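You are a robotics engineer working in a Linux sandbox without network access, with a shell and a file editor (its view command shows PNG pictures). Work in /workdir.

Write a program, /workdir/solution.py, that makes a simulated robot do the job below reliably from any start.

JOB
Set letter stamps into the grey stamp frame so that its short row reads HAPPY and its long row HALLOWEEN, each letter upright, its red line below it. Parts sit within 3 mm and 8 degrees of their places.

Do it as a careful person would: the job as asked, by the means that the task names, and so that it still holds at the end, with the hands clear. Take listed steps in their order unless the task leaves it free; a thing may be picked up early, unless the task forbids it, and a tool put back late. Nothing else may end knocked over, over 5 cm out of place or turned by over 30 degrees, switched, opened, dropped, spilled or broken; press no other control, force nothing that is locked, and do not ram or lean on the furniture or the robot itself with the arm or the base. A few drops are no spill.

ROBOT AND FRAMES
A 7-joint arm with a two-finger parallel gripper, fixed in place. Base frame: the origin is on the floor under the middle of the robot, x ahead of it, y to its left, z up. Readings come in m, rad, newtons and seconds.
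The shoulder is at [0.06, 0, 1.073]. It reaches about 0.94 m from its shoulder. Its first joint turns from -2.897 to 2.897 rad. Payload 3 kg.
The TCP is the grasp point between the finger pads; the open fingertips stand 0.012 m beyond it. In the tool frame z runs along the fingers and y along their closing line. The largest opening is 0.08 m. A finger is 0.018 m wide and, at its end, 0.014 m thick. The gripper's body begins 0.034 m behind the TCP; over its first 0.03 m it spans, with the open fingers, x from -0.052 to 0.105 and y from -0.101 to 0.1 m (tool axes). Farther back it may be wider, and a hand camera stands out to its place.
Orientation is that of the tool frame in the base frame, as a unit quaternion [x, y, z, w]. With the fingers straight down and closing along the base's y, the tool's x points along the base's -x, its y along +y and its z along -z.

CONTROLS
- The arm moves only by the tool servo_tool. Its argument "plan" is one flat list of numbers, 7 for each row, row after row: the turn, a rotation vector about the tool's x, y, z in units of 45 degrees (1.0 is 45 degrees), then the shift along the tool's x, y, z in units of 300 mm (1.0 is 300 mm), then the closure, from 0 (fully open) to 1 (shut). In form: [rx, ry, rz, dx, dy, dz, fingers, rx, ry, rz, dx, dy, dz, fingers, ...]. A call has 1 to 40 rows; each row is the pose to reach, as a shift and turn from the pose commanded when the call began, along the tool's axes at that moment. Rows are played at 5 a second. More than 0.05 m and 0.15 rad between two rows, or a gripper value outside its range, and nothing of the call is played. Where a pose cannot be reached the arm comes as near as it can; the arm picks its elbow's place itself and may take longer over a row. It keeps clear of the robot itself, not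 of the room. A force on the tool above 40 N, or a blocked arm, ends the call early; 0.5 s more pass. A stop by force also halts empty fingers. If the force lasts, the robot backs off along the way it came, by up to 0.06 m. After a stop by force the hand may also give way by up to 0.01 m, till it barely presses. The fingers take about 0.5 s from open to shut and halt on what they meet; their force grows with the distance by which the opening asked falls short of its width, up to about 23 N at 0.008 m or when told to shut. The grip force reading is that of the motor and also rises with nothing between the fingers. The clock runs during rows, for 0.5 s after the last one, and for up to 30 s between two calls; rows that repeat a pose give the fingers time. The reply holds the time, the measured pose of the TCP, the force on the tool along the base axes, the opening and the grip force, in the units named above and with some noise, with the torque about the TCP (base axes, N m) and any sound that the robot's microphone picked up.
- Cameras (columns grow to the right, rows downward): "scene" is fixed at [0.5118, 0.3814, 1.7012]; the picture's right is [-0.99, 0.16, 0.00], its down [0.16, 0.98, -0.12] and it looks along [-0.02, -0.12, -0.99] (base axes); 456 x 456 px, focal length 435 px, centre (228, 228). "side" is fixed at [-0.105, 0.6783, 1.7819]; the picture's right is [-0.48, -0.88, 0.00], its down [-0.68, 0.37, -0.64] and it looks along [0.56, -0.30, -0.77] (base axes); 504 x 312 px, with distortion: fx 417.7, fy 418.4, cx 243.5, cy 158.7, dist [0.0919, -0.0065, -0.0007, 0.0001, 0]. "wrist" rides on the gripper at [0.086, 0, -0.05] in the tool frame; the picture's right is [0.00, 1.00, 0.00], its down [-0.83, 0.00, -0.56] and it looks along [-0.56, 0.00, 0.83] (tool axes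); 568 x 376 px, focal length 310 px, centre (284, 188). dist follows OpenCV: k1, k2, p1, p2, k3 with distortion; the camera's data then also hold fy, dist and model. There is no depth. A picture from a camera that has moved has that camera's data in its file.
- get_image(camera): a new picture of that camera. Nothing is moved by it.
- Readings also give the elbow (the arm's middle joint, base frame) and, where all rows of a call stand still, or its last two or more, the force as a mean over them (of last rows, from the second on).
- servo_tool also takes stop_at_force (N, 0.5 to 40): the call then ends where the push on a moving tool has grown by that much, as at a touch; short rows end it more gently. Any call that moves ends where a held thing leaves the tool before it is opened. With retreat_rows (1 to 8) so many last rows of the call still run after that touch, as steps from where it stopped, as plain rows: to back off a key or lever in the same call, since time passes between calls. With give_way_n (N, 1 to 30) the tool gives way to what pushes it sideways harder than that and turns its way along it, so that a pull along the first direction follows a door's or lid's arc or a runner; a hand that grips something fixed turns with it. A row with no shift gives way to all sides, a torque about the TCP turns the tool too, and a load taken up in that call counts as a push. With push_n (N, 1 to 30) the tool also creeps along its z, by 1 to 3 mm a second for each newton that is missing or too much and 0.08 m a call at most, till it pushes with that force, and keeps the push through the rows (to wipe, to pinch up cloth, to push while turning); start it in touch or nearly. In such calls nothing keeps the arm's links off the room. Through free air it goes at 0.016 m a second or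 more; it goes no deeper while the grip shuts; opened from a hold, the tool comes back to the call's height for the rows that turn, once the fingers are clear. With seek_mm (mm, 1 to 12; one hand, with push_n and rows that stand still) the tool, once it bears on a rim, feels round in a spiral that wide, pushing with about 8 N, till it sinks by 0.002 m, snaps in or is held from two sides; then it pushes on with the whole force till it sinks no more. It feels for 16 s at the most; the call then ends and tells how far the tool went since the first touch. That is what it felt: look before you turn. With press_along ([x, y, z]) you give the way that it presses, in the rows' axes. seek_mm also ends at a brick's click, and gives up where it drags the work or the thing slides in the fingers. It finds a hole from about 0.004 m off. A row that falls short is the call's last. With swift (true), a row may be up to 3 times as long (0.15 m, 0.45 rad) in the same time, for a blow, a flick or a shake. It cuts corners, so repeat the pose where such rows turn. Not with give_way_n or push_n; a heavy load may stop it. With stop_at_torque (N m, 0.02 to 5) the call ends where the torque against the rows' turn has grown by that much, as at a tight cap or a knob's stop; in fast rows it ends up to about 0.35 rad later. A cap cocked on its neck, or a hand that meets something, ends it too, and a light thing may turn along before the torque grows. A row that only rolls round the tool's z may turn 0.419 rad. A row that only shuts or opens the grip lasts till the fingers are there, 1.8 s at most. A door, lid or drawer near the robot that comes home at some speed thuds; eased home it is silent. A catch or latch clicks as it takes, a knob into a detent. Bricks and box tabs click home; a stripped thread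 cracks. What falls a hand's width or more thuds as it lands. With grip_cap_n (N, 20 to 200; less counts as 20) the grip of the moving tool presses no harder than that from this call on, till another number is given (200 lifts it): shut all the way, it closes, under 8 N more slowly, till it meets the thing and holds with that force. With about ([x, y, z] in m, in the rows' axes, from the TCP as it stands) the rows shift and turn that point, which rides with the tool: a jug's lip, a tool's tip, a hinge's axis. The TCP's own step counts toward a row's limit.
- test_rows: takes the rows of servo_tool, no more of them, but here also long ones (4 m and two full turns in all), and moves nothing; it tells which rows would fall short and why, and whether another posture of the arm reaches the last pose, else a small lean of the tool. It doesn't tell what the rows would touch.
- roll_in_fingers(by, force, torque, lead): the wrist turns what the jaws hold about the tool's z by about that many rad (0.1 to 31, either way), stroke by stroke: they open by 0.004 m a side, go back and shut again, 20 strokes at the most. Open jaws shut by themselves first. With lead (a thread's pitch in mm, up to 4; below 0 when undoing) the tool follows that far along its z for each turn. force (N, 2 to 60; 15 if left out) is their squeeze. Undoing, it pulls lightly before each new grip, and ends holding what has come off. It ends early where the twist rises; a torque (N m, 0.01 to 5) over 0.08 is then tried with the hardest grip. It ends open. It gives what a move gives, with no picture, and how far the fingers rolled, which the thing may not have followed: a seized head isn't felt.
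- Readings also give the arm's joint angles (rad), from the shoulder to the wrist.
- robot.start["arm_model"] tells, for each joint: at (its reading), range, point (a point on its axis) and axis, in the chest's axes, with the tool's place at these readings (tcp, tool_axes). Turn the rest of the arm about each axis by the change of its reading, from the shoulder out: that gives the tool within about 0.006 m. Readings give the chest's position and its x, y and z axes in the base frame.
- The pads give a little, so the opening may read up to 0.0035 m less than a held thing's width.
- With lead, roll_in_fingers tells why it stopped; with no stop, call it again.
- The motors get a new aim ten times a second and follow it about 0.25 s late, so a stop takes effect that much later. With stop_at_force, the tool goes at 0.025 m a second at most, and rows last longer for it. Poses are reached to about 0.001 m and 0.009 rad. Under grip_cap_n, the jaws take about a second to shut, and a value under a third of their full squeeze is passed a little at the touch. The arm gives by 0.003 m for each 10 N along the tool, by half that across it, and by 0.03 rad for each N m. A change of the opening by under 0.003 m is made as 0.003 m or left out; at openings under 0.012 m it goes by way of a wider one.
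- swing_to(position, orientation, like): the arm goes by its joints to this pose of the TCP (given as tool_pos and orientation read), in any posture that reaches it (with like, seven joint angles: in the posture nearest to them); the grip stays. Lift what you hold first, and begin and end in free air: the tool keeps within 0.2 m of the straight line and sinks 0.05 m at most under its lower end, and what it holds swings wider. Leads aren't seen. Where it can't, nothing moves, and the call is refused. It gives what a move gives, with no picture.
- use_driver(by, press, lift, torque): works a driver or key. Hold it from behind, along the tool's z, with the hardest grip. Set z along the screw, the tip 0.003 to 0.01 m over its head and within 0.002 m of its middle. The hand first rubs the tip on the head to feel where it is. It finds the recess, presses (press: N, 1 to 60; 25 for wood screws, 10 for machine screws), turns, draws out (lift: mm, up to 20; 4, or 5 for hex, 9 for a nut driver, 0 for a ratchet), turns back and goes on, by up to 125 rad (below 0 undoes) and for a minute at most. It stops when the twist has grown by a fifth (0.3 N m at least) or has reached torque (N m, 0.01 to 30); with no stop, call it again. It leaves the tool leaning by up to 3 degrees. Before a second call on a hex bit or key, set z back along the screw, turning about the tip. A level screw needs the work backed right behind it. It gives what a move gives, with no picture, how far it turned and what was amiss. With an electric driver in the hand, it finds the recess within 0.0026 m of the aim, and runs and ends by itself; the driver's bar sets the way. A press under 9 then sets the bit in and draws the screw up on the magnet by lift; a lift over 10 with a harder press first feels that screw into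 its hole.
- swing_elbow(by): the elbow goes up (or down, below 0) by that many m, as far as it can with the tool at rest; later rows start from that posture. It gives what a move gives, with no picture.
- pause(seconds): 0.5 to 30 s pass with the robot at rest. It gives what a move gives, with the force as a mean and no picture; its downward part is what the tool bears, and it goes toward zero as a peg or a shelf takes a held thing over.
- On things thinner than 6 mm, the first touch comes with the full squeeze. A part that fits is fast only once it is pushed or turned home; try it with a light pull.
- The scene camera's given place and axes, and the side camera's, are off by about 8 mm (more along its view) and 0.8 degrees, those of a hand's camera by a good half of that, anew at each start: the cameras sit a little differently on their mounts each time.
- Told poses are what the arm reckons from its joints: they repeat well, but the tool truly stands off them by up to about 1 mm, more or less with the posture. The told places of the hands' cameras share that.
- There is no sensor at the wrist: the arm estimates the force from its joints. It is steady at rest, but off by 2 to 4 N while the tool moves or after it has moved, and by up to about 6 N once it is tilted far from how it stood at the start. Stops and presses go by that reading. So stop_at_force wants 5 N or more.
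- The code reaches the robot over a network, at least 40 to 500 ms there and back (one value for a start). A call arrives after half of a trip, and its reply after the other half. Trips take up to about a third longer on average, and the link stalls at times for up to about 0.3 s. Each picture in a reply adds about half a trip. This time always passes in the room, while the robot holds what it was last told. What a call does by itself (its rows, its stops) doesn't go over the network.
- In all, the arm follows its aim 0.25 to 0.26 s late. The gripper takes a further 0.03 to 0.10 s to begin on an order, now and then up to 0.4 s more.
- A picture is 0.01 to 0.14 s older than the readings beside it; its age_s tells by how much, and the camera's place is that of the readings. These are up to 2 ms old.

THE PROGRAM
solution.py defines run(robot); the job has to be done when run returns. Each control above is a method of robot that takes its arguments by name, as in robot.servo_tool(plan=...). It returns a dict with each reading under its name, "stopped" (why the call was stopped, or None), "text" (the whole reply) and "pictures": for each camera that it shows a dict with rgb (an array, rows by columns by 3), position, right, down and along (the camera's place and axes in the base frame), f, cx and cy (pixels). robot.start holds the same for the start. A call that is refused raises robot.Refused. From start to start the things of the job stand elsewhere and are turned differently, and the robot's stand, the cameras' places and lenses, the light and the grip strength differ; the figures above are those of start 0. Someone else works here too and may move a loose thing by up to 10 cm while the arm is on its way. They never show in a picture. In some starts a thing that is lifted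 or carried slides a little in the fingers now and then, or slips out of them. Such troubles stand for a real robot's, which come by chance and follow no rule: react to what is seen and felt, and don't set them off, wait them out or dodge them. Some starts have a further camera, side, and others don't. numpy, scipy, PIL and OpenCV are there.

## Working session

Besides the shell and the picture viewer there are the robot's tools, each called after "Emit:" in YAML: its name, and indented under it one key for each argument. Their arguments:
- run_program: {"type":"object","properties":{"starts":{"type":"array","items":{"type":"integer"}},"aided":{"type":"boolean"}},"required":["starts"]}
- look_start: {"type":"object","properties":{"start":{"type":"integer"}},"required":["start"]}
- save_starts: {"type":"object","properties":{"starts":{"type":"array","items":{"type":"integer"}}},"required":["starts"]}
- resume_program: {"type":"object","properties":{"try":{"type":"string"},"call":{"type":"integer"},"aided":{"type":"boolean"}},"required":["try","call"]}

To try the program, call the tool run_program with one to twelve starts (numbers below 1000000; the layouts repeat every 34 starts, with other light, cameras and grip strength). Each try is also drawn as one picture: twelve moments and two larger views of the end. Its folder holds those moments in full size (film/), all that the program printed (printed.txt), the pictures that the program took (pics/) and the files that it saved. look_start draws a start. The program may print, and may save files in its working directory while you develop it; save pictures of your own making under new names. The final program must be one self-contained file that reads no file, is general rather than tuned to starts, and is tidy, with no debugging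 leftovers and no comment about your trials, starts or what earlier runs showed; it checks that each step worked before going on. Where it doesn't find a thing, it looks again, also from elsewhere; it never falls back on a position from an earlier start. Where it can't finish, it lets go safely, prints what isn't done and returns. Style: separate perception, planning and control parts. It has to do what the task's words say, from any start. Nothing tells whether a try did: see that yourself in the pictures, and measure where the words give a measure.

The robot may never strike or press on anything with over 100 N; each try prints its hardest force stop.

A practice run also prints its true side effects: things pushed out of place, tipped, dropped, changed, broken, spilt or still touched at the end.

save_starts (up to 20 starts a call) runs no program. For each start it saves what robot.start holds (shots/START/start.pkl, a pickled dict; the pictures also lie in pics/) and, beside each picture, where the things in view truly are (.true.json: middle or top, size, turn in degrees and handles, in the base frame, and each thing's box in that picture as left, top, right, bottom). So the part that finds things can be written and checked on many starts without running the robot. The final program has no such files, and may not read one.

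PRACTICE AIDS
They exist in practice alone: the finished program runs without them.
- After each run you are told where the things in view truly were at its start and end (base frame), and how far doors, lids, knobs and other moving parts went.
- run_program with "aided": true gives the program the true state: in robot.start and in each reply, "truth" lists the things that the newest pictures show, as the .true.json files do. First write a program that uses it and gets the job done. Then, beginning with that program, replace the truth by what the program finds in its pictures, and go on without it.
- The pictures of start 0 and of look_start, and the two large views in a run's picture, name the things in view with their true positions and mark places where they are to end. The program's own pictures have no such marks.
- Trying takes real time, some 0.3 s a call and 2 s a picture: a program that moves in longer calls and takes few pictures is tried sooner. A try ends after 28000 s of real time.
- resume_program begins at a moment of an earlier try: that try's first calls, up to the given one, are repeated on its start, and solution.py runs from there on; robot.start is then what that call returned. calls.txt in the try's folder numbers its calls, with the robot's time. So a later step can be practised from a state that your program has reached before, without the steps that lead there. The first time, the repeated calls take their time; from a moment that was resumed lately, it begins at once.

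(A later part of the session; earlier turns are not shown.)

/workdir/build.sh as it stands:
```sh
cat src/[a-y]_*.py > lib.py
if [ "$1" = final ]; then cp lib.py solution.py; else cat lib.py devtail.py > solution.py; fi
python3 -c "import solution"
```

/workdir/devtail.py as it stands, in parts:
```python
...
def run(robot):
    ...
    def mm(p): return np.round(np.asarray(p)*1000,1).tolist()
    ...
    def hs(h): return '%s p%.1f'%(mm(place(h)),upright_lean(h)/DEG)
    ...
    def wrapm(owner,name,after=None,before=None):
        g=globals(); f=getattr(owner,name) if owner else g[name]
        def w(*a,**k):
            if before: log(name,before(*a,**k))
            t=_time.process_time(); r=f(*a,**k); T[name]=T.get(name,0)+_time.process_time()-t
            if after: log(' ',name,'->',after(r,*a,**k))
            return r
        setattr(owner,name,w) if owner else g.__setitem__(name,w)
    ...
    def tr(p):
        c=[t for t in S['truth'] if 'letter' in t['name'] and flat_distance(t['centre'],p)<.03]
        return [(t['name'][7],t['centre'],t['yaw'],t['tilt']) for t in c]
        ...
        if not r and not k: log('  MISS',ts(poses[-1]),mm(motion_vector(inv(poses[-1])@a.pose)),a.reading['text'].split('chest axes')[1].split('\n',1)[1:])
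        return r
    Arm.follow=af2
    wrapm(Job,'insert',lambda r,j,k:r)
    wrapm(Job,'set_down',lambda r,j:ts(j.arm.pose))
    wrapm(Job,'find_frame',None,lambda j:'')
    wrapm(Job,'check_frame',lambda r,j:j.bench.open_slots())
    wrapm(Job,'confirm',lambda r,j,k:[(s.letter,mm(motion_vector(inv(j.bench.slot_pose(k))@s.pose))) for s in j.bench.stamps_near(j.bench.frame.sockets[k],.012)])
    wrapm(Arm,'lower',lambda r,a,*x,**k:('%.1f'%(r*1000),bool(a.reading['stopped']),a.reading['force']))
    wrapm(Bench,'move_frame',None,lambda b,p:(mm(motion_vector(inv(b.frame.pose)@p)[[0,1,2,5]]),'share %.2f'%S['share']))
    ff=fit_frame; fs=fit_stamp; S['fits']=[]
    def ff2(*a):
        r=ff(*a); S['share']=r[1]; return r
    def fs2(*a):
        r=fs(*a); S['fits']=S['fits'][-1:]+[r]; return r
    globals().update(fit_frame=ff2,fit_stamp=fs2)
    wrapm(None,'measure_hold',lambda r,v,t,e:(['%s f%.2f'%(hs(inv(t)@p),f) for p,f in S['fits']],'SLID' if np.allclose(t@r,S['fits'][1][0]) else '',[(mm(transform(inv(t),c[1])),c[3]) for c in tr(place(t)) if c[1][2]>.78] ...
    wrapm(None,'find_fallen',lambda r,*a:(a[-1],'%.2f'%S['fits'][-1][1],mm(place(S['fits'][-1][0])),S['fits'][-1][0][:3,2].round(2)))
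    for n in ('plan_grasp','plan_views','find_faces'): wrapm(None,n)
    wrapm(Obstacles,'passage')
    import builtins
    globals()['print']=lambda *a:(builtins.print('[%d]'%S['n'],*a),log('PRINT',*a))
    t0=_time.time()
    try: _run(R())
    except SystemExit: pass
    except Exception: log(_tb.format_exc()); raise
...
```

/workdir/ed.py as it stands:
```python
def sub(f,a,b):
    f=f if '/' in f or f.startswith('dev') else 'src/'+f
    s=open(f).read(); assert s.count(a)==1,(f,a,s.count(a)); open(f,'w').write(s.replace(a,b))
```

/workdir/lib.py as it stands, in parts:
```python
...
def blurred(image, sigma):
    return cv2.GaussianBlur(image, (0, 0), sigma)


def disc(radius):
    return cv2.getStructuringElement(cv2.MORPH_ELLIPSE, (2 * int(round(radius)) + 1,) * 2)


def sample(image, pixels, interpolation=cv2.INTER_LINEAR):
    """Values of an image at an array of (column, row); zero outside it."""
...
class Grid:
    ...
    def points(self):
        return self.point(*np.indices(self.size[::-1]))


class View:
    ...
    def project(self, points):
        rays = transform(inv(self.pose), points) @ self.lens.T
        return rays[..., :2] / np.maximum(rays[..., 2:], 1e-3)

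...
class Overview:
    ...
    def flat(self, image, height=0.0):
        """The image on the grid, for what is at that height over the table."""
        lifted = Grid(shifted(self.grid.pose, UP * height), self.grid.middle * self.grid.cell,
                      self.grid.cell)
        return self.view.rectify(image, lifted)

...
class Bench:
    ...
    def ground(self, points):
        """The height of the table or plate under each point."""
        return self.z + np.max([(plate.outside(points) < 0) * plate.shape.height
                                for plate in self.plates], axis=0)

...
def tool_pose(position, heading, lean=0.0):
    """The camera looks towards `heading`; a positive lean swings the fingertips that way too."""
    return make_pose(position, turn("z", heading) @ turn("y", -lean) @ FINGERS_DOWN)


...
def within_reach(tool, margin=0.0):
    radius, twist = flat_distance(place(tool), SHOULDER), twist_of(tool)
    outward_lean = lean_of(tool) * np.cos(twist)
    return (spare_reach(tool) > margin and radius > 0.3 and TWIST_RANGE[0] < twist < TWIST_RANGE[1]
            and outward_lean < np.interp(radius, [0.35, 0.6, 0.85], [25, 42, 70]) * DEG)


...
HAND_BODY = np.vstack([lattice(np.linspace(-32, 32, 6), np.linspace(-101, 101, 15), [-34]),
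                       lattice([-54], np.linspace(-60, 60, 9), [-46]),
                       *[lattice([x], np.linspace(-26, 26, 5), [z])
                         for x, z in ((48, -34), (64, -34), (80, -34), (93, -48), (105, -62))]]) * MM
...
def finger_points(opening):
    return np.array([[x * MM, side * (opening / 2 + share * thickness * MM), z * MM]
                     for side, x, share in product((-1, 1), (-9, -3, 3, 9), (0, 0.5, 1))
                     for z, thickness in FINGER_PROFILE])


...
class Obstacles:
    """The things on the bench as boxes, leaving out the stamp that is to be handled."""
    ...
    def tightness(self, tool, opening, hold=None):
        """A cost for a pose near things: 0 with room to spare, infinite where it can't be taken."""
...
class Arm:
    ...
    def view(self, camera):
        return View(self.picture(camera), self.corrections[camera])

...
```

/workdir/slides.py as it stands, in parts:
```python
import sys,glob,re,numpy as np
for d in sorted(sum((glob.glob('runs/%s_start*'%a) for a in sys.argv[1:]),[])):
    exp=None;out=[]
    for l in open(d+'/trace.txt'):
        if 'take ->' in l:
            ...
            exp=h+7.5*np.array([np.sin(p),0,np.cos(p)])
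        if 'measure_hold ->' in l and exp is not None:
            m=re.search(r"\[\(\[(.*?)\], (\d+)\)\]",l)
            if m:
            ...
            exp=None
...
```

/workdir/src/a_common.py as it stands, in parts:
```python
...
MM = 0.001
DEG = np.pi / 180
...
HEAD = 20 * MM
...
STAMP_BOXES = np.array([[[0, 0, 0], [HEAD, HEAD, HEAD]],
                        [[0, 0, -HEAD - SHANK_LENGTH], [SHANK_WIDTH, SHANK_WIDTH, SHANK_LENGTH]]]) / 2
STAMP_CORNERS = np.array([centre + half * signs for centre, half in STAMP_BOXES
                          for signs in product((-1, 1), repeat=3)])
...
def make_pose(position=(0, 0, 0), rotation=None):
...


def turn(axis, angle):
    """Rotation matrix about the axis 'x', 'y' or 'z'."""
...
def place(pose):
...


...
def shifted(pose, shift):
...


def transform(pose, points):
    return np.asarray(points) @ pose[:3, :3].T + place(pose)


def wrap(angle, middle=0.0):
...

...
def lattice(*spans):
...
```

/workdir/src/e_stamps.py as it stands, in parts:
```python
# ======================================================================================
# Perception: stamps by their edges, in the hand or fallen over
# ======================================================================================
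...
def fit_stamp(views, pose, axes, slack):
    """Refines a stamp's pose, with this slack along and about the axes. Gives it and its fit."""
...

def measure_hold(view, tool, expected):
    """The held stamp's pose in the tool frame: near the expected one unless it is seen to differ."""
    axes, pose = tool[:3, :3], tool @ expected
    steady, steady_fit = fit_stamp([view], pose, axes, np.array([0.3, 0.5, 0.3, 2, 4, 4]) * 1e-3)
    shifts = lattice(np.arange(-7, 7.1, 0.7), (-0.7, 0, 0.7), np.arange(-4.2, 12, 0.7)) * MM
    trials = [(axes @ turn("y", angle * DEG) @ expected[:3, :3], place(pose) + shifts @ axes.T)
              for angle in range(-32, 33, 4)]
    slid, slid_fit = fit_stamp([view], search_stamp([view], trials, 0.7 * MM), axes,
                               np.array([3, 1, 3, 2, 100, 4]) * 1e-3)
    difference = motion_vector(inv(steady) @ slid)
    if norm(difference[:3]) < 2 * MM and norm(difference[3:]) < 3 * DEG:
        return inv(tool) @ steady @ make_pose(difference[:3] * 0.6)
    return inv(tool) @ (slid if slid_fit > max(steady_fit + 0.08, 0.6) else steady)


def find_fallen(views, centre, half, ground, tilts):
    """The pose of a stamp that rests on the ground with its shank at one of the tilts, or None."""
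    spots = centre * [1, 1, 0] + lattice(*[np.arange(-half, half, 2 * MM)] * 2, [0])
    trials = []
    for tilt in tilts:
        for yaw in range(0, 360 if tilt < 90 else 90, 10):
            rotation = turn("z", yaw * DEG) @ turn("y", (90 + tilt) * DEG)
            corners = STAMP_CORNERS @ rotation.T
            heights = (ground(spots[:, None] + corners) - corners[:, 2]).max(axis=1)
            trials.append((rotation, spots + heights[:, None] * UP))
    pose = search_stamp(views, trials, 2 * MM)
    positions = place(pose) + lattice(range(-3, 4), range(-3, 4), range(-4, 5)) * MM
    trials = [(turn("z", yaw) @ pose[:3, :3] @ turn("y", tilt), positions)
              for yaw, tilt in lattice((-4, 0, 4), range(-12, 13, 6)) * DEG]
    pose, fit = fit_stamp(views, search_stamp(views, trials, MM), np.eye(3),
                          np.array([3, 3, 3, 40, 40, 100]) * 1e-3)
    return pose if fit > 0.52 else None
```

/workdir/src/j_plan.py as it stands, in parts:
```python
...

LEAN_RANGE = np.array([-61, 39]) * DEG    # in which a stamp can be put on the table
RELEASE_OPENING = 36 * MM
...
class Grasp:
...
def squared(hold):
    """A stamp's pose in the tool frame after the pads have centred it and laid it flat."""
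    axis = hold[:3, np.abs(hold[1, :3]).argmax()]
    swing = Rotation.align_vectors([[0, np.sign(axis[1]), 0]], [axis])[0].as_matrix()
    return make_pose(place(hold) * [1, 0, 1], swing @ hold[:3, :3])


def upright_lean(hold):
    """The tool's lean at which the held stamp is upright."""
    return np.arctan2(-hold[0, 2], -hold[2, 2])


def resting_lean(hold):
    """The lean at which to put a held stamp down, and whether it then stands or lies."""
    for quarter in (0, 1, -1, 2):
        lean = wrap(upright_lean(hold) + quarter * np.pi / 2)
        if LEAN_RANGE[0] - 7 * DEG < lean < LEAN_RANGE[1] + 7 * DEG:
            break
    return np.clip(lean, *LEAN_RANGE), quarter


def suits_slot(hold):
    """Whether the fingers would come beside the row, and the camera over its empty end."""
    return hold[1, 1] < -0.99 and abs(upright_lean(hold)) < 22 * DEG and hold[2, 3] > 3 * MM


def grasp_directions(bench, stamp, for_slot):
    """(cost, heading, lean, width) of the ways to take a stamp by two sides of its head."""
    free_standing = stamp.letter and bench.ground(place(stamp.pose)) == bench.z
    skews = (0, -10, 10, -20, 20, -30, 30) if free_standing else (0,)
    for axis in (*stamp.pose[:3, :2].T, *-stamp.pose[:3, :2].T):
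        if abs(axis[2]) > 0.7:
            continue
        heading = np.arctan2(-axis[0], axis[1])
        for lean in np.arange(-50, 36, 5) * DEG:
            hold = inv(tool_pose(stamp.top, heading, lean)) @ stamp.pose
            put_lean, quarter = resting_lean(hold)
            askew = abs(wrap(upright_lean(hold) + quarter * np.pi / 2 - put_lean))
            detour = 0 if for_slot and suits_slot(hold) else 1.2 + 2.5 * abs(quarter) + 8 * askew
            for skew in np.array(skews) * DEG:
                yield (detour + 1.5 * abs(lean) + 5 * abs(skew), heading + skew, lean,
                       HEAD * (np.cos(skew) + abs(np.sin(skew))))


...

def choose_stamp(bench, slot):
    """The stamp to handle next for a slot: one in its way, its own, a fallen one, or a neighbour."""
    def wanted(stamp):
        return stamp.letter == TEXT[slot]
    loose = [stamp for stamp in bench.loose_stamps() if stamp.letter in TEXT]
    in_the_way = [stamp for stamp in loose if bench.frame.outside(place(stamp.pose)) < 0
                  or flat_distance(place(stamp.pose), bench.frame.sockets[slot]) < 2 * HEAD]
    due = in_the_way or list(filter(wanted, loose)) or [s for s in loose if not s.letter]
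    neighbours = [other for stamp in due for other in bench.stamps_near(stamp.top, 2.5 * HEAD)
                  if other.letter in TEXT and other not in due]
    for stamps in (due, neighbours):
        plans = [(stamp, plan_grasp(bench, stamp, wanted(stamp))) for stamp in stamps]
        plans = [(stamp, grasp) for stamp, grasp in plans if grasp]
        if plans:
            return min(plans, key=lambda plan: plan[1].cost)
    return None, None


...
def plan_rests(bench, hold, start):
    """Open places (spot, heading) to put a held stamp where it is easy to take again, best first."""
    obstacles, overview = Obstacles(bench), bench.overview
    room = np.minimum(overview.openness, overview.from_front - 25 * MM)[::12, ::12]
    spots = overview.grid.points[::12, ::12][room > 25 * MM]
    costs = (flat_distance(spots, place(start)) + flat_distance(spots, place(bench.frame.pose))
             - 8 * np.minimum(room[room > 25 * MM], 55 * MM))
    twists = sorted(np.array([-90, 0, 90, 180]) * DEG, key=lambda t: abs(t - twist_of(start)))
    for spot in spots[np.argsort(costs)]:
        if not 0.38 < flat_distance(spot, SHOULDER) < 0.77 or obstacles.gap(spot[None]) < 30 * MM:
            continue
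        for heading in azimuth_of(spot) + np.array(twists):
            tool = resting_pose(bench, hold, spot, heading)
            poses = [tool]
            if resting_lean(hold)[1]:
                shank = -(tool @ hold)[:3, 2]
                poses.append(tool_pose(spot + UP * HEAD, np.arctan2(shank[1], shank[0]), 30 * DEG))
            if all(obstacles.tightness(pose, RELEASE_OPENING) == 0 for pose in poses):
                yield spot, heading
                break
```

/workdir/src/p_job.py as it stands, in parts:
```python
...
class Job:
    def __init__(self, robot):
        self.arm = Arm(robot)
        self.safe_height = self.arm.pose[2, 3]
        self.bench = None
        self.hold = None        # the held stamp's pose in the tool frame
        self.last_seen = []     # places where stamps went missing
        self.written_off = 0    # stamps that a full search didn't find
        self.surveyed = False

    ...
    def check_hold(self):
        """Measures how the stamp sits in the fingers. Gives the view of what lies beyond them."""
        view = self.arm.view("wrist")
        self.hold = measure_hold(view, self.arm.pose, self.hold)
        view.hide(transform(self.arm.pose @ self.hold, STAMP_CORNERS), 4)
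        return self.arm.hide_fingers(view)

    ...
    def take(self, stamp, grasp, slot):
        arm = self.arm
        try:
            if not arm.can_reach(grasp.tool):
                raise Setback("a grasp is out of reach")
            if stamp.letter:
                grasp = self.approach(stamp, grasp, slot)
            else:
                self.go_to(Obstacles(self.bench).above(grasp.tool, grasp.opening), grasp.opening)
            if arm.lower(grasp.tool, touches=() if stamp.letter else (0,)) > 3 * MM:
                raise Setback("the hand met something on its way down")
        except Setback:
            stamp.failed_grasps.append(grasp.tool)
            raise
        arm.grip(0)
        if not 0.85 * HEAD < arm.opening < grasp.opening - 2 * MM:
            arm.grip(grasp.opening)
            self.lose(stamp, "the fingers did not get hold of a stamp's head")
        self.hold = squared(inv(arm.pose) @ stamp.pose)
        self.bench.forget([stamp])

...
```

```bash
cd /workdir && python3 - <<'E'
from ed import sub
s=open('src/e_stamps.py').read()
a=s.index('def measure_hold'); b=s.index('def find_fallen')
s=s[:a]+s[b:]
s=s.replace('''    return pose if fit > 0.52 else None
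''','''    flat = aligned(pose, 2)
    if norm(flat[:3, :3] - pose[:3, :3]) < 0.2:
        pose = flat
    return pose if fit > 0.52 else None


def surface_points(view, pose):
    """The points of a stamp, in its own frame, that the pixels of a view show."""
    corners = view.project(transform(pose, STAMP_CORNERS))
    (left, top), (right, bottom) = corners.min(axis=0) - 2, corners.max(axis=0) + 2
    pixels = lattice(np.arange(left, right), np.arange(top, bottom), [1])
    pixels = pixels[sample(cv2.erode(view.clear, disc(1)), pixels[:, :2]) > 0.99]
    camera = inv(pose) @ view.pose
    rays = pixels @ (camera[:3, :3] @ inv(view.lens)).T
    depths = np.full(len(rays), np.inf)
    for centre, half in STAMP_BOXES:
        walls = [(centre + side * (half + 0.3 * MM) - place(camera)) / rays for side in (-1, 1)]
        enter, leave = np.min(walls, axis=0).max(axis=1), np.max(walls, axis=0).min(axis=1)
        depths = np.where(enter < leave, np.minimum(depths, enter), depths)
    hits = np.isfinite(depths)
    return place(camera) + rays[hits] * depths[hits, None]


class HoldTracker:
    """Follows a stamp in the fingers by its looks at the moment when they shut on it."""

    def __init__(self, view, tool, expected):
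        slack = np.array([0.3, 0.6, 0.3, 1, 2, 2]) * 1e-3
        pose = fit_stamp([view], tool @ expected, tool[:3, :3], slack)[0]
        self.first_hold = inv(tool) @ pose
        self.points = surface_points(view, pose)
        self.pixels, self.edge_field = view.project(transform(pose, self.points)), view.edge_field

    def slid(self, slide):
        """The hold after a slide along the tool's x and z and a turn between the pads."""
        return make_pose(place(self.first_hold) + [slide[0], 0, slide[1]],
                         turn("y", slide[2]) @ self.first_hold[:3, :3])

    def best_slide(self, view, tool, slides, sigma, every):
        """Of the slides, the one that explains the view best, and its mismatch."""
        known = sample(blurred(self.edge_field, sigma), self.pixels[::every])
        poses = view.lens @ (inv(view.pose) @ tool)[:3] @ np.array(list(map(self.slid, slides)))
        rays = self.points[::every] @ poses[..., :3].transpose(0, 2, 1) + poses[:, None, :, 3]
        found = sample(blurred(view.edge_field, sigma), rays[..., :2] / rays[..., 2:])
        mismatches = 1 - np.tensordot(found, known) / (norm(found, axis=(1, 2)) * norm(known) + 1e-9)
        return slides[mismatches.argmin()], mismatches.min()

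    def measure(self, view, tool):
        """The stamp's pose in the tool frame, by the simplest slide that explains the view."""
        unit = np.array([MM, MM, 4 * DEG])
        still = self.best_slide(view, tool, np.zeros((1, 3)), 0.6, 1)
        downward = np.outer(np.arange(-4, 14, 0.1), [-tool[2, 0], -tool[2, 2], 0]) * unit
        sunk = self.best_slide(view, tool, downward, 0.6, 1)
        free = self.best_slide(view, tool, lattice(range(-8, 9), range(-4, 14), range(-9, 10)) * unit,
                               2.0, 11)
        for step in (0.6, 0.3, 0.15, 0.08):
            nearby = lattice(*[range(-2, 3)] * 3) * unit * step
            free = self.best_slide(view, tool, free[0] + nearby, 0.6, 1)
        slide = next(slide for slide, mismatch in (still, sunk, free)
                     if mismatch < 1.15 * free[1] + 0.02)
        return self.slid(slide)
''')
s=s.replace("stamps by their edges, in the hand or fallen over","stamps by their edges, fallen over or in the hand")
open('src/e_stamps.py','w').write(s)
sub('a_common.py','''def transform(pose, points):''','''def aligned(pose, index):
    """The pose turned as little as possible to have one of its axes along the given base axis."""
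    axis = pose[:3, np.abs(pose[index, :3]).argmax()]
    pivot = np.cross(axis, np.eye(3)[index]) * np.sign(axis[index])
    swing = Rotation.from_rotvec(pivot * np.arcsin(norm(pivot)) / (norm(pivot) + 1e-12))
    return make_pose(place(pose), swing.as_matrix() @ pose[:3, :3])


def transform(pose, points):''')
s=open('src/j_plan.py').read()
a=s.index('    axis = hold[:3, np.abs'); b=s.index('def upright_lean')
s=s[:a]+'''    return aligned(shifted(hold, [0, -hold[1, 3], 0]), 1)


'''+s[b:]
a=s.index('def resting_lean'); b=s.index('def suits_slot')
s=s[:a]+'''def resting_lean(hold):
    """The best lean at which to put a held stamp down, and a cost that is 0 if it then stands."""
    tilts = np.arange(-180, 180, 2)
    leans = wrap(upright_lean(hold) + tilts * DEG)
    down = np.array([np.sin(leans), np.zeros_like(leans), np.cos(leans)])
    hand = np.vstack([finger_points(RELEASE_OPENING), HAND_BODY])
    clearance = (transform(hold, STAMP_CORNERS) @ down).max(axis=0) - (hand @ down).max(axis=0)
    quarters = np.round(tilts / 90)
    costs = (2.5 * np.abs(quarters) + np.interp(np.abs(tilts - 90 * quarters), (0, 6, 8, 45), (0, 1, 3, 7))
             + np.where(clearance < 2.5 * MM, 20 - clearance / MM, 0))
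    costs[(leans < LEAN_RANGE[0]) | (leans > LEAN_RANGE[1])] = np.inf
    return leans[costs.argmin()], costs.min()


'''+s[b:]
a=s.index('def grasp_directions'); b=s.index('def choose_stamp')
s=s[:a]+'''def grasp_directions(bench, stamp):
    """(cost, tool pose at the head's middle, width) of the ways to take a stamp by its head."""
    free_standing = stamp.letter and bench.ground(place(stamp.pose)) == bench.z
    skews = (0, -10, 10, -20, 20, -30, 30) if free_standing else (0,)
    for axis in (*stamp.pose[:3, :2].T, *-stamp.pose[:3, :2].T):
        if abs(axis[2]) > 0.7:
            continue
        for lean, skew in lattice(range(-50, 36, 5), skews) * DEG:
            tool = tool_pose(place(stamp.pose), np.arctan2(-axis[0], axis[1]) + skew, lean)
            failures = sum(max(1 - norm(tool[:3, :3] - failed[:3, :3]) / 0.5, 0)
                           for failed in stamp.failed_grasps)
            yield (1.5 * abs(lean) + 5 * abs(skew) + 1.5 * failures, tool,
                   HEAD * (np.cos(skew) + abs(np.sin(skew))))


def plan_grasp(bench, stamp, for_slot):
    """The best Grasp, or None. It favours a direct way to the slot, else standing the stamp up."""
    obstacles, best = Obstacles(bench, stamp), None
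    options = [(cost + 0.1 * (abs(x) + z - 6) + 0.04 * (10 - play),
                centred @ make_pose([x * MM, 0, -z * MM]), width + play * MM)
               for cost, centred, width in grasp_directions(bench, stamp)
               for x, z, play in product((0, -4, 4), (6, 8, 11, 13), (10, 5))]
    for cost, tool, opening in sorted(options, key=lambda option: option[0]):
        limit = best.cost if best else 20
        if cost >= limit or not within_reach(tool):
            continue
        hold = squared(inv(tool) @ stamp.pose)
        if not (for_slot and suits_slot(hold)):
            cost += 1.2 + resting_lean(hold)[1]
        if cost < limit:
            cost += obstacles.tightness(tool, opening)
        if cost < limit:
            best = Grasp(tool, opening, hold, cost)
    return best


'''+s[b:]
s=s.replace("if resting_lean(hold)[1]:","if (tool @ hold)[2, 2] < 0.7:")
s=s.replace("LEAN_RANGE = np.array([-61, 39])","LEAN_RANGE = np.array([-63, 39])")
open('src/j_plan.py','w').write(s)
sub('p_job.py',"self.hold = measure_hold(view, self.arm.pose, self.hold)","self.hold = self.tracker.measure(view, self.arm.pose)")
sub('p_job.py',"""        self.hold = squared(inv(arm.pose) @ stamp.pose)
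""","""        self.tracker = HoldTracker(arm.view("wrist"), arm.pose, squared(inv(arm.pose) @ stamp.pose))
        self.hold = self.tracker.first_hold
""")
sub('p_job.py',"""        self.last_seen = []     #""","""        self.tracker = None     # and what measures that pose
        self.last_seen = []     #""")
s=open('devtail.py').read()
a=s.index("    wrapm(None,'measure_hold'"); b=s.index("    wrapm(None,'find_fallen'")
s=s[:a]+'''    bs=HoldTracker.best_slide; S['bs']=[]
    def bs2(*a):
        r=bs(*a); S['bs'].append(r); return r
    HoldTracker.best_slide=bs2
    def dump(kind,v,t,h):
        _pickle.dump(dict(kind=kind,rgb=v.rgb.astype(np.uint8),told=v.told,c=v.correction,lens=v.lens,tool=t,hold=h,truth=tr(place(t)),frame=S['job'].bench.frame.pose,ftruth=[x for x in S['truth'] if 'frame' in x['name']]),open('hold_%03d.pkl'%S['n'],'wb')); return ''
    wrapm(HoldTracker,'__init__',lambda r,s,v,t,e:(hs(e),hs(s.first_hold),dump('ref',v,t,e)))
    wrapm(HoldTracker,'measure',lambda r,s,v,t:(['%s %.2f'%(np.round(S['bs'][i][0]/[MM,MM,DEG],1).tolist(),S['bs'][i][1]) for i in (-7,-6,-1)],hs(r),'' if np.allclose(r,s.first_hold) else 'SLID',[(mm(transform(inv(t),c[1])),c[3]) for c in tr(place(t)) if c[1][2]>.78],dump('cur',v,t,r)))
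'''+s[b:]
s=s.replace("""bool(a.reading['stopped']),a.reading['force']))""","""bool(a.reading['stopped']),a.reading['force'],'foot off',mm(transform(inv(x[0])@a.pose,[0,0,.03])[:2])))""")
open('devtail.py','w').write(s)
s=open('slides.py').read().replace('measure_hold ->','measure ->'); open('slides.py','w').write(s)
E
sh build.sh
```

```text
(no output)
```

Emit:
run_program:
  starts: [1,10,20,29,19,21,26,27]
  aided: true

```text
start 1: the program ran to its end; ended at 820 s after 369 calls; force stops 0; side effects: none; picture: runs/014_start1/film.png
truly, at the start (base frame, m): stamp frame middle [0.392, 0.489, 0.748], turned -47.0 degrees; letter h stamp middle [0.555, 0.556, 0.757], turned 161.0 degrees; letter a stamp middle [0.345, 0.687, 0.757], turned -105.0 degrees; letter p stamp middle [0.262, 0.752, 0.75], turned 153.0 degrees; letter p stamp middle [0.557, 0.257, 0.764], turned -45.0 degrees; letter y stamp middle [0.299, 0.721, 0.757], turned -62.0 degrees; letter h stamp middle [0.507, 0.584, 0.757], turned -101.0 degrees; letter a stamp middle [0.504, 0.179, 0.757], turned -106.0 degrees; letter l stamp middle [0.294, 0.464, 0.757], turned 77.0 degrees; letter l stamp middle [0.59, 0.291, 0.764], turned -45.0 degrees; letter o stamp middle [0.199, 0.646, 0.764], turned -48.0 degrees; letter w stamp middle [0.307, 0.396, 0.757], turned -26.0 degrees; letter e stamp middle [0.285, 0.78, 0.757], turned -24.0 degrees; letter e stamp middle [0.457, 0.563, 0.757], turned -134.0 degrees; letter n stamp middle [0.557, 0.324, 0.764], turned 135.0 degrees; letter s stamp middle [0.524, 0.291, 0.764], turned -45.0 degrees
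truly, at the end (base frame, m): stamp frame middle [0.392, 0.489, 0.748], turned -47.0 degrees; letter h stamp middle [0.303, 0.554, 0.758], turned -47.0 degrees; letter a stamp middle [0.395, 0.528, 0.758], turned -46.0 degrees; letter p stamp middle [0.431, 0.489, 0.758], turned -47.0 degrees; letter p stamp middle [0.413, 0.509, 0.758], turned -47.0 degrees; letter y stamp middle [0.45, 0.47, 0.758], turned -46.0 degrees; letter h stamp middle [0.376, 0.548, 0.758], turned -46.0 degrees; letter a stamp middle [0.323, 0.534, 0.758], turned -47.0 degrees; letter l stamp middle [0.341, 0.515, 0.758], turned -46.0 degrees; letter l stamp middle [0.359, 0.495, 0.758], turned -47.0 degrees; letter o stamp middle [0.378, 0.476, 0.758], turned -46.0 degrees; letter w stamp middle [0.396, 0.456, 0.758], turned -46.0 degrees; letter e stamp middle [0.434, 0.417, 0.758], turned -46.0 degrees; letter e stamp middle [0.415, 0.436, 0.758], turned -47.0 degrees; letter n stamp middle [0.452, 0.397, 0.758], turned -47.0 degrees; letter s stamp middle [0.524, 0.291, 0.764], turned -45.0 degrees
[59] At letter 2 (A): the A is not where it stood.
[266] At letter 12 (E): the stamp slipped out of the fingers.
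[326] At letter 14 (N): the stamp slipped out of the fingers.
[368] Done: the frame reads HAPPY / HALLOWEEN.

start 10: the program ran to its end; ended at 556 s after 310 calls; force stops 0; side effects: none; picture: runs/014_start10/film.png
truly, at the start (base frame, m): stamp frame middle [0.51, 0.487, 0.748], turned -44.0 degrees; letter h stamp middle [0.516, 0.75, 0.757], turned -47.0 degrees; letter a stamp middle [0.189, 0.573, 0.757], turned 115.0 degrees; letter p stamp middle [0.447, 0.663, 0.757], turned 68.0 degrees; letter p stamp middle [0.663, 0.222, 0.764], turned -45.0 degrees; letter y stamp middle [0.294, 0.515, 0.757], turned 84.0 degrees; letter h stamp middle [0.784, 0.41, 0.757], turned -144.0 degrees; letter a stamp middle [0.429, 0.392, 0.757], turned -48.0 degrees; letter l stamp middle [0.283, 0.462, 0.757], turned -51.0 degrees; letter l stamp middle [0.697, 0.255, 0.764], turned -45.0 degrees; letter o stamp middle [0.317, 0.639, 0.764], turned -45.0 degrees; letter w stamp middle [0.791, 0.279, 0.757], turned -90.0 degrees; letter e stamp middle [0.634, 0.5, 0.757], turned -178.0 degrees; letter e stamp middle [0.372, 0.47, 0.757], turned -152.0 degrees; letter n stamp middle [0.663, 0.288, 0.764], turned 135.0 degrees; letter s stamp middle [0.63, 0.255, 0.764], turned -45.0 degrees
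truly, at the end (base frame, m): stamp frame middle [0.511, 0.488, 0.748], turned -44.0 degrees; letter h stamp middle [0.419, 0.548, 0.758], turned -44.0 degrees; letter a stamp middle [0.438, 0.53, 0.758], turned -44.0 degrees; letter p stamp middle [0.53, 0.508, 0.758], turned -44.0 degrees; letter p stamp middle [0.55, 0.49, 0.758], turned -44.0 degrees; letter y stamp middle [0.569, 0.471, 0.758], turned -44.0 degrees; letter h stamp middle [0.491, 0.546, 0.758], turned -44.0 degrees; letter a stamp middle [0.511, 0.527, 0.758], turned -44.0 degrees; letter l stamp middle [0.458, 0.512, 0.758], turned -43.0 degrees; letter l stamp middle [0.477, 0.493, 0.758], turned -44.0 degrees; letter o stamp middle [0.497, 0.474, 0.758], turned -43.0 degrees; letter w stamp middle [0.517, 0.455, 0.758], turned -44.0 degrees; letter e stamp middle [0.536, 0.436, 0.758], turned -44.0 degrees; letter e stamp middle [0.555, 0.418, 0.758], turned -44.0 degrees; letter n stamp middle [0.575, 0.399, 0.758], turned -44.0 degrees; letter s stamp middle [0.63, 0.255, 0.764], turned -45.0 degrees
[310] Done: the frame reads HAPPY / HALLOWEEN.

start 20: the program ran to its end; ended at 633 s after 335 calls; force stops 0; side effects: none; picture: runs/014_start20/film.png
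truly, at the start (base frame, m): stamp frame middle [0.627, 0.023, 0.748], turned -84.0 degrees; letter h stamp middle [0.435, 0.225, 0.757], turned 25.0 degrees; letter a stamp middle [0.703, 0.267, 0.75], turned -152.0 degrees; letter p stamp middle [0.518, 0.054, 0.757], turned 71.0 degrees; letter p stamp middle [0.531, -0.255, 0.764], turned -91.0 degrees; letter y stamp middle [0.463, 0.145, 0.757], turned -149.0 degrees; letter h stamp middle [0.416, 0.069, 0.757], turned 36.0 degrees; letter a stamp middle [0.456, -0.337, 0.757], turned 36.0 degrees; letter l stamp middle [0.62, 0.312, 0.764], turned -90.0 degrees; letter l stamp middle [0.578, -0.255, 0.764], turned -91.0 degrees; letter o stamp middle [0.573, 0.265, 0.764], turned -90.0 degrees; letter w stamp middle [0.409, -0.249, 0.757], turned -16.0 degrees; letter e stamp middle [0.474, 0.278, 0.757], turned -76.0 degrees; letter e stamp middle [0.402, -0.078, 0.757], turned 147.0 degrees; letter n stamp middle [0.579, -0.208, 0.764], turned 89.0 degrees; letter s stamp middle [0.532, -0.208, 0.764], turned -91.0 degrees
truly, at the end (base frame, m): stamp frame middle [0.627, 0.023, 0.748], turned -84.0 degrees; letter h stamp middle [0.65, 0.08, 0.758], turned -84.0 degrees; letter a stamp middle [0.599, 0.102, 0.758], turned -84.0 degrees; letter p stamp middle [0.658, 0.0, 0.758], turned -84.0 degrees; letter p stamp middle [0.655, 0.026, 0.758], turned -84.0 degrees; letter y stamp middle [0.661, -0.027, 0.758], turned -84.0 degrees; letter h stamp middle [0.597, 0.129, 0.758], turned -84.0 degrees; letter a stamp middle [0.653, 0.054, 0.758], turned -84.0 degrees; letter l stamp middle [0.605, 0.049, 0.758], turned -84.0 degrees; letter l stamp middle [0.602, 0.075, 0.758], turned -84.0 degrees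; letter o stamp middle [0.607, 0.021, 0.758], turned -84.0 degrees; letter w stamp middle [0.61, -0.005, 0.758], turned -84.0 degrees; letter e stamp middle [0.616, -0.059, 0.758], turned -84.0 degrees; letter e stamp middle [0.613, -0.033, 0.758], turned -84.0 degrees; letter n stamp middle [0.619, -0.086, 0.758], turned -84.0 degrees; letter s stamp middle [0.532, -0.208, 0.764], turned -91.0 degrees
[135] At letter 6 (H): the H is not where it stood.
[335] Done: the frame reads HAPPY / HALLOWEEN.

start 29: the program ran to its end; ended at 504 s after 295 calls; force stops 0; side effects: none; picture: runs/014_start29/film.png
truly, at the start (base frame, m): stamp frame middle [0.522, 0.559, 0.748], turned -54.0 degrees; letter h stamp middle [0.169, 0.646, 0.757], turned -89.0 degrees; letter a stamp middle [0.392, 0.765, 0.757], turned -105.0 degrees; letter p stamp middle [0.485, 0.435, 0.757], turned 57.0 degrees; letter p stamp middle [0.663, 0.293, 0.764], turned -45.0 degrees; letter y stamp middle [0.396, 0.82, 0.757], turned -57.0 degrees; letter h stamp middle [0.327, 0.559, 0.757], turned 54.0 degrees; letter a stamp middle [0.611, 0.185, 0.757], turned -141.0 degrees; letter l stamp middle [0.296, 0.473, 0.757], turned -108.0 degrees; letter l stamp middle [0.697, 0.326, 0.764], turned -45.0 degrees; letter o stamp middle [0.296, 0.697, 0.764], turned -50.0 degrees; letter w stamp middle [0.475, 0.35, 0.757], turned 95.0 degrees; letter e stamp middle [0.209, 0.576, 0.757], turned -48.0 degrees; letter e stamp middle [0.742, 0.51, 0.757], turned 50.0 degrees; letter n stamp middle [0.663, 0.359, 0.764], turned 135.0 degrees; letter s stamp middle [0.63, 0.326, 0.764], turned -45.0 degrees
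truly, at the end (base frame, m): stamp frame middle [0.522, 0.559, 0.748], turned -54.0 degrees; letter h stamp middle [0.513, 0.619, 0.758], turned -54.0 degrees; letter a stamp middle [0.458, 0.612, 0.758], turned -54.0 degrees; letter p stamp middle [0.544, 0.575, 0.758], turned -54.0 degrees; letter p stamp middle [0.561, 0.554, 0.758], turned -54.0 degrees; letter y stamp middle [0.577, 0.532, 0.758], turned -54.0 degrees; letter h stamp middle [0.442, 0.633, 0.758], turned -54.0 degrees; letter a stamp middle [0.528, 0.597, 0.758], turned -54.0 degrees; letter l stamp middle [0.473, 0.591, 0.758], turned -54.0 degrees; letter l stamp middle [0.49, 0.569, 0.758], turned -54.0 degrees; letter o stamp middle [0.506, 0.547, 0.758], turned -53.0 degrees; letter w stamp middle [0.521, 0.525, 0.758], turned -54.0 degrees; letter e stamp middle [0.538, 0.504, 0.758], turned -54.0 degrees; letter e stamp middle [0.554, 0.481, 0.758], turned -54.0 degrees; letter n stamp middle [0.569, 0.46, 0.758], turned -54.0 degrees; letter s stamp middle [0.629, 0.325, 0.764], turned -45.0 degrees
[102] At letter 5 (Y): the Y is not where it stood.
[295] Done: the frame reads HAPPY / HALLOWEEN.

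start 19: the program ran to its end; ended at 757 s after 413 calls; force stops 0; side effects: none; picture: runs/014_start19/film.png
truly, at the start (base frame, m): stamp frame middle [0.542, 0.432, 0.748], turned -44.0 degrees; letter h stamp middle [0.598, 0.52, 0.757], turned 62.0 degrees; letter a stamp middle [0.509, 0.695, 0.757], turned -66.0 degrees; letter p stamp middle [0.483, 0.346, 0.757], turned 69.0 degrees; letter p stamp middle [0.709, 0.182, 0.764], turned -44.0 degrees; letter y stamp middle [0.3, 0.458, 0.757], turned 44.0 degrees; letter h stamp middle [0.477, 0.257, 0.757], turned 50.0 degrees; letter a stamp middle [0.496, 0.207, 0.757], turned 117.0 degrees; letter l stamp middle [0.584, 0.704, 0.757], turned 158.0 degrees; letter l stamp middle [0.742, 0.216, 0.764], turned -44.0 degrees; letter o stamp middle [0.337, 0.588, 0.764], turned -50.0 degrees; letter w stamp middle [0.409, 0.378, 0.757], turned 97.0 degrees; letter e stamp middle [0.585, 0.629, 0.757], turned -120.0 degrees; letter e stamp middle [0.321, 0.394, 0.757], turned 5.0 degrees; letter n stamp middle [0.708, 0.248, 0.764], turned 136.0 degrees
truly, at the end (base frame, m): stamp frame middle [0.542, 0.432, 0.748], turned -44.0 degrees; letter h stamp middle [0.522, 0.49, 0.758], turned -44.0 degrees; letter a stamp middle [0.47, 0.474, 0.758], turned -44.0 degrees; letter p stamp middle [0.581, 0.433, 0.758], turned -44.0 degrees; letter p stamp middle [0.561, 0.452, 0.758], turned -44.0 degrees; letter y stamp middle [0.6, 0.415, 0.758], turned -44.0 degrees; letter h stamp middle [0.451, 0.493, 0.758], turned -44.0 degrees; letter a stamp middle [0.541, 0.471, 0.758], turned -44.0 degrees; letter l stamp middle [0.508, 0.437, 0.758], turned -44.0 degrees; letter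 l stamp middle [0.489, 0.456, 0.758], turned -44.0 degrees; letter o stamp middle [0.527, 0.418, 0.758], turned -44.0 degrees; letter w stamp middle [0.547, 0.399, 0.758], turned -44.0 degrees; letter e stamp middle [0.586, 0.362, 0.758], turned -44.0 degrees; letter e stamp middle [0.567, 0.381, 0.758], turned -44.0 degrees; letter n stamp middle [0.605, 0.343, 0.758], turned -44.0 degrees; letter s stamp middle [0.675, 0.215, 0.764], turned -44.0 degrees
[109] At letter 3 (P): the stamp slipped out of the fingers.
[413] Done: the frame reads HAPPY / HALLOWEEN.

start 21: the program ran to its end; ended at 557 s after 321 calls; force stops 0; side effects: none; picture: runs/014_start21/film.png
truly, at the start (base frame, m): stamp frame middle [0.621, 0.444, 0.748], turned -45.0 degrees; letter h stamp middle [0.41, 0.401, 0.757], turned 78.0 degrees; letter a stamp middle [0.555, 0.697, 0.757], turned -170.0 degrees; letter p stamp middle [0.543, 0.332, 0.757], turned 159.0 degrees; letter p stamp middle [0.769, 0.187, 0.764], turned -45.0 degrees; letter y stamp middle [0.475, 0.362, 0.757], turned -53.0 degrees; letter h stamp middle [0.643, 0.553, 0.757], turned 16.0 degrees; letter a stamp middle [0.901, 0.232, 0.757], turned 170.0 degrees; letter l stamp middle [0.44, 0.335, 0.757], turned -180.0 degrees; letter l stamp middle [0.803, 0.22, 0.764], turned -45.0 degrees; letter o stamp middle [0.43, 0.593, 0.764], turned -45.0 degrees; letter w stamp middle [0.542, 0.246, 0.757], turned -10.0 degrees; letter e stamp middle [0.485, 0.44, 0.757], turned 32.0 degrees; letter e stamp middle [0.629, 0.242, 0.757], turned -173.0 degrees; letter n stamp middle [0.769, 0.253, 0.764], turned 135.0 degrees
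truly, at the end (base frame, m): stamp frame middle [0.621, 0.444, 0.748], turned -45.0 degrees; letter h stamp middle [0.53, 0.506, 0.758], turned -45.0 degrees; letter a stamp middle [0.621, 0.483, 0.758], turned -45.0 degrees; letter p stamp middle [0.641, 0.464, 0.758], turned -45.0 degrees; letter p stamp middle [0.66, 0.445, 0.758], turned -45.0 degrees; letter y stamp middle [0.679, 0.426, 0.758], turned -46.0 degrees; letter h stamp middle [0.602, 0.502, 0.758], turned -45.0 degrees; letter a stamp middle [0.549, 0.487, 0.758], turned -45.0 degrees; letter l stamp middle [0.568, 0.469, 0.758], turned -45.0 degrees; letter l stamp middle [0.588, 0.449, 0.758], turned -45.0 degrees; letter o stamp middle [0.607, 0.43, 0.758], turned -45.0 degrees; letter w stamp middle [0.625, 0.411, 0.758], turned -45.0 degrees; letter e stamp middle [0.645, 0.391, 0.758], turned -45.0 degrees; letter e stamp middle [0.664, 0.373, 0.758], turned -45.0 degrees; letter n stamp middle [0.683, 0.353, 0.758], turned -45.0 degrees; letter s stamp middle [0.736, 0.22, 0.764], turned -45.0 degrees
[245] At letter 13 (E): the E is not where it stood.
[321] Done: the frame reads HAPPY / HALLOWEEN.

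start 26: the program ran to its end; ended at 809 s after 463 calls; force stops 0; side effects: none; picture: runs/014_start26/film.png
truly, at the start (base frame, m): stamp frame middle [0.475, 0.584, 0.748], turned -44.0 degrees; letter h stamp middle [0.35, 0.461, 0.757], turned -123.0 degrees; letter a stamp middle [0.518, 0.731, 0.757], turned 53.0 degrees; letter p stamp middle [0.461, 0.725, 0.757], turned 24.0 degrees; letter p stamp middle [0.628, 0.328, 0.764], turned -45.0 degrees; letter y stamp middle [0.334, 0.522, 0.757], turned -120.0 degrees; letter h stamp middle [0.474, 0.436, 0.757], turned 6.0 degrees; letter a stamp middle [0.38, 0.532, 0.757], turned 125.0 degrees; letter l stamp middle [0.276, 0.546, 0.757], turned 42.0 degrees; letter l stamp middle [0.661, 0.361, 0.764], turned -45.0 degrees; letter o stamp middle [0.289, 0.734, 0.764], turned -45.0 degrees; letter w stamp middle [0.5, 0.353, 0.757], turned -33.0 degrees; letter e stamp middle [0.244, 0.584, 0.757], turned -48.0 degrees; letter e stamp middle [0.475, 0.302, 0.757], turned 128.0 degrees; letter n stamp middle [0.628, 0.395, 0.764], turned 135.0 degrees; letter t stamp middle [0.255, 0.701, 0.764], turned -45.0 degrees
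truly, at the end (base frame, m): stamp frame middle [0.476, 0.584, 0.748], turned -44.0 degrees; letter h stamp middle [0.456, 0.642, 0.758], turned -44.0 degrees; letter a stamp middle [0.403, 0.626, 0.758], turned -44.0 degrees; letter p stamp middle [0.514, 0.586, 0.758], turned -44.0 degrees; letter p stamp middle [0.495, 0.605, 0.758], turned -44.0 degrees; letter y stamp middle [0.534, 0.567, 0.758], turned -44.0 degrees; letter h stamp middle [0.384, 0.645, 0.758], turned -44.0 degrees; letter a stamp middle [0.475, 0.623, 0.758], turned -43.0 degrees; letter l stamp middle [0.423, 0.607, 0.758], turned -44.0 degrees; letter l stamp middle [0.442, 0.588, 0.758], turned -43.0 degrees; letter o stamp middle [0.462, 0.569, 0.758], turned -44.0 degrees; letter w stamp middle [0.481, 0.552, 0.758], turned -44.0 degrees; letter e stamp middle [0.5, 0.532, 0.758], turned -44.0 degrees; letter e stamp middle [0.521, 0.514, 0.758], turned -44.0 degrees; letter n stamp middle [0.54, 0.495, 0.758], turned -43.0 degrees; letter s stamp middle [0.595, 0.361, 0.764], turned -45.0 degrees
[463] Done: the frame reads HAPPY / HALLOWEEN.

start 27: the program ran to its end; ended at 477 s after 284 calls; force stops 0; side effects: none; picture: runs/014_start27/film.png
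truly, at the start (base frame, m): stamp frame middle [0.396, 0.524, 0.748], turned -44.0 degrees; letter h stamp middle [0.154, 0.477, 0.757], turned -37.0 degrees; letter a stamp middle [0.187, 0.505, 0.757], turned -60.0 degrees; letter p stamp middle [0.475, 0.75, 0.757], turned -91.0 degrees; letter p stamp middle [0.557, 0.257, 0.764], turned -45.0 degrees; letter y stamp middle [0.451, 0.677, 0.757], turned -176.0 degrees; letter h stamp middle [0.326, 0.433, 0.757], turned -169.0 degrees; letter a stamp middle [0.5, 0.566, 0.757], turned -36.0 degrees; letter l stamp middle [0.251, 0.522, 0.757], turned -161.0 degrees; letter l stamp middle [0.59, 0.291, 0.764], turned -45.0 degrees; letter o stamp middle [0.218, 0.663, 0.764], turned -45.0 degrees; letter w stamp middle [0.237, 0.419, 0.757], turned 15.0 degrees; letter e stamp middle [0.141, 0.716, 0.757], turned -46.0 degrees; letter e stamp middle [0.529, 0.179, 0.757], turned -82.0 degrees; letter n stamp middle [0.557, 0.324, 0.764], turned 135.0 degrees; letter s stamp middle [0.524, 0.291, 0.764], turned -45.0 degrees
truly, at the end (base frame, m): stamp frame middle [0.396, 0.524, 0.748], turned -44.0 degrees; letter h stamp middle [0.305, 0.584, 0.758], turned -44.0 degrees; letter a stamp middle [0.324, 0.566, 0.758], turned -44.0 degrees; letter p stamp middle [0.436, 0.525, 0.758], turned -45.0 degrees; letter p stamp middle [0.416, 0.543, 0.758], turned -44.0 degrees; letter y stamp middle [0.455, 0.506, 0.758], turned -43.0 degrees; letter h stamp middle [0.377, 0.581, 0.758], turned -44.0 degrees; letter a stamp middle [0.396, 0.562, 0.758], turned -44.0 degrees; letter l stamp middle [0.344, 0.547, 0.758], turned -44.0 degrees; letter l stamp middle [0.364, 0.528, 0.758], turned -44.0 degrees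; letter o stamp middle [0.382, 0.51, 0.758], turned -44.0 degrees; letter w stamp middle [0.402, 0.491, 0.758], turned -44.0 degrees; letter e stamp middle [0.421, 0.472, 0.758], turned -44.0 degrees; letter e stamp middle [0.441, 0.452, 0.758], turned -44.0 degrees; letter n stamp middle [0.459, 0.434, 0.758], turned -44.0 degrees; letter s stamp middle [0.524, 0.291, 0.764], turned -45.0 degrees
[205] At letter 12 (E): the stamp slipped out of the fingers.
[228] At letter 13 (E): the E is not where it stood.
[284] Done: the frame reads HAPPY / HALLOWEEN.
```

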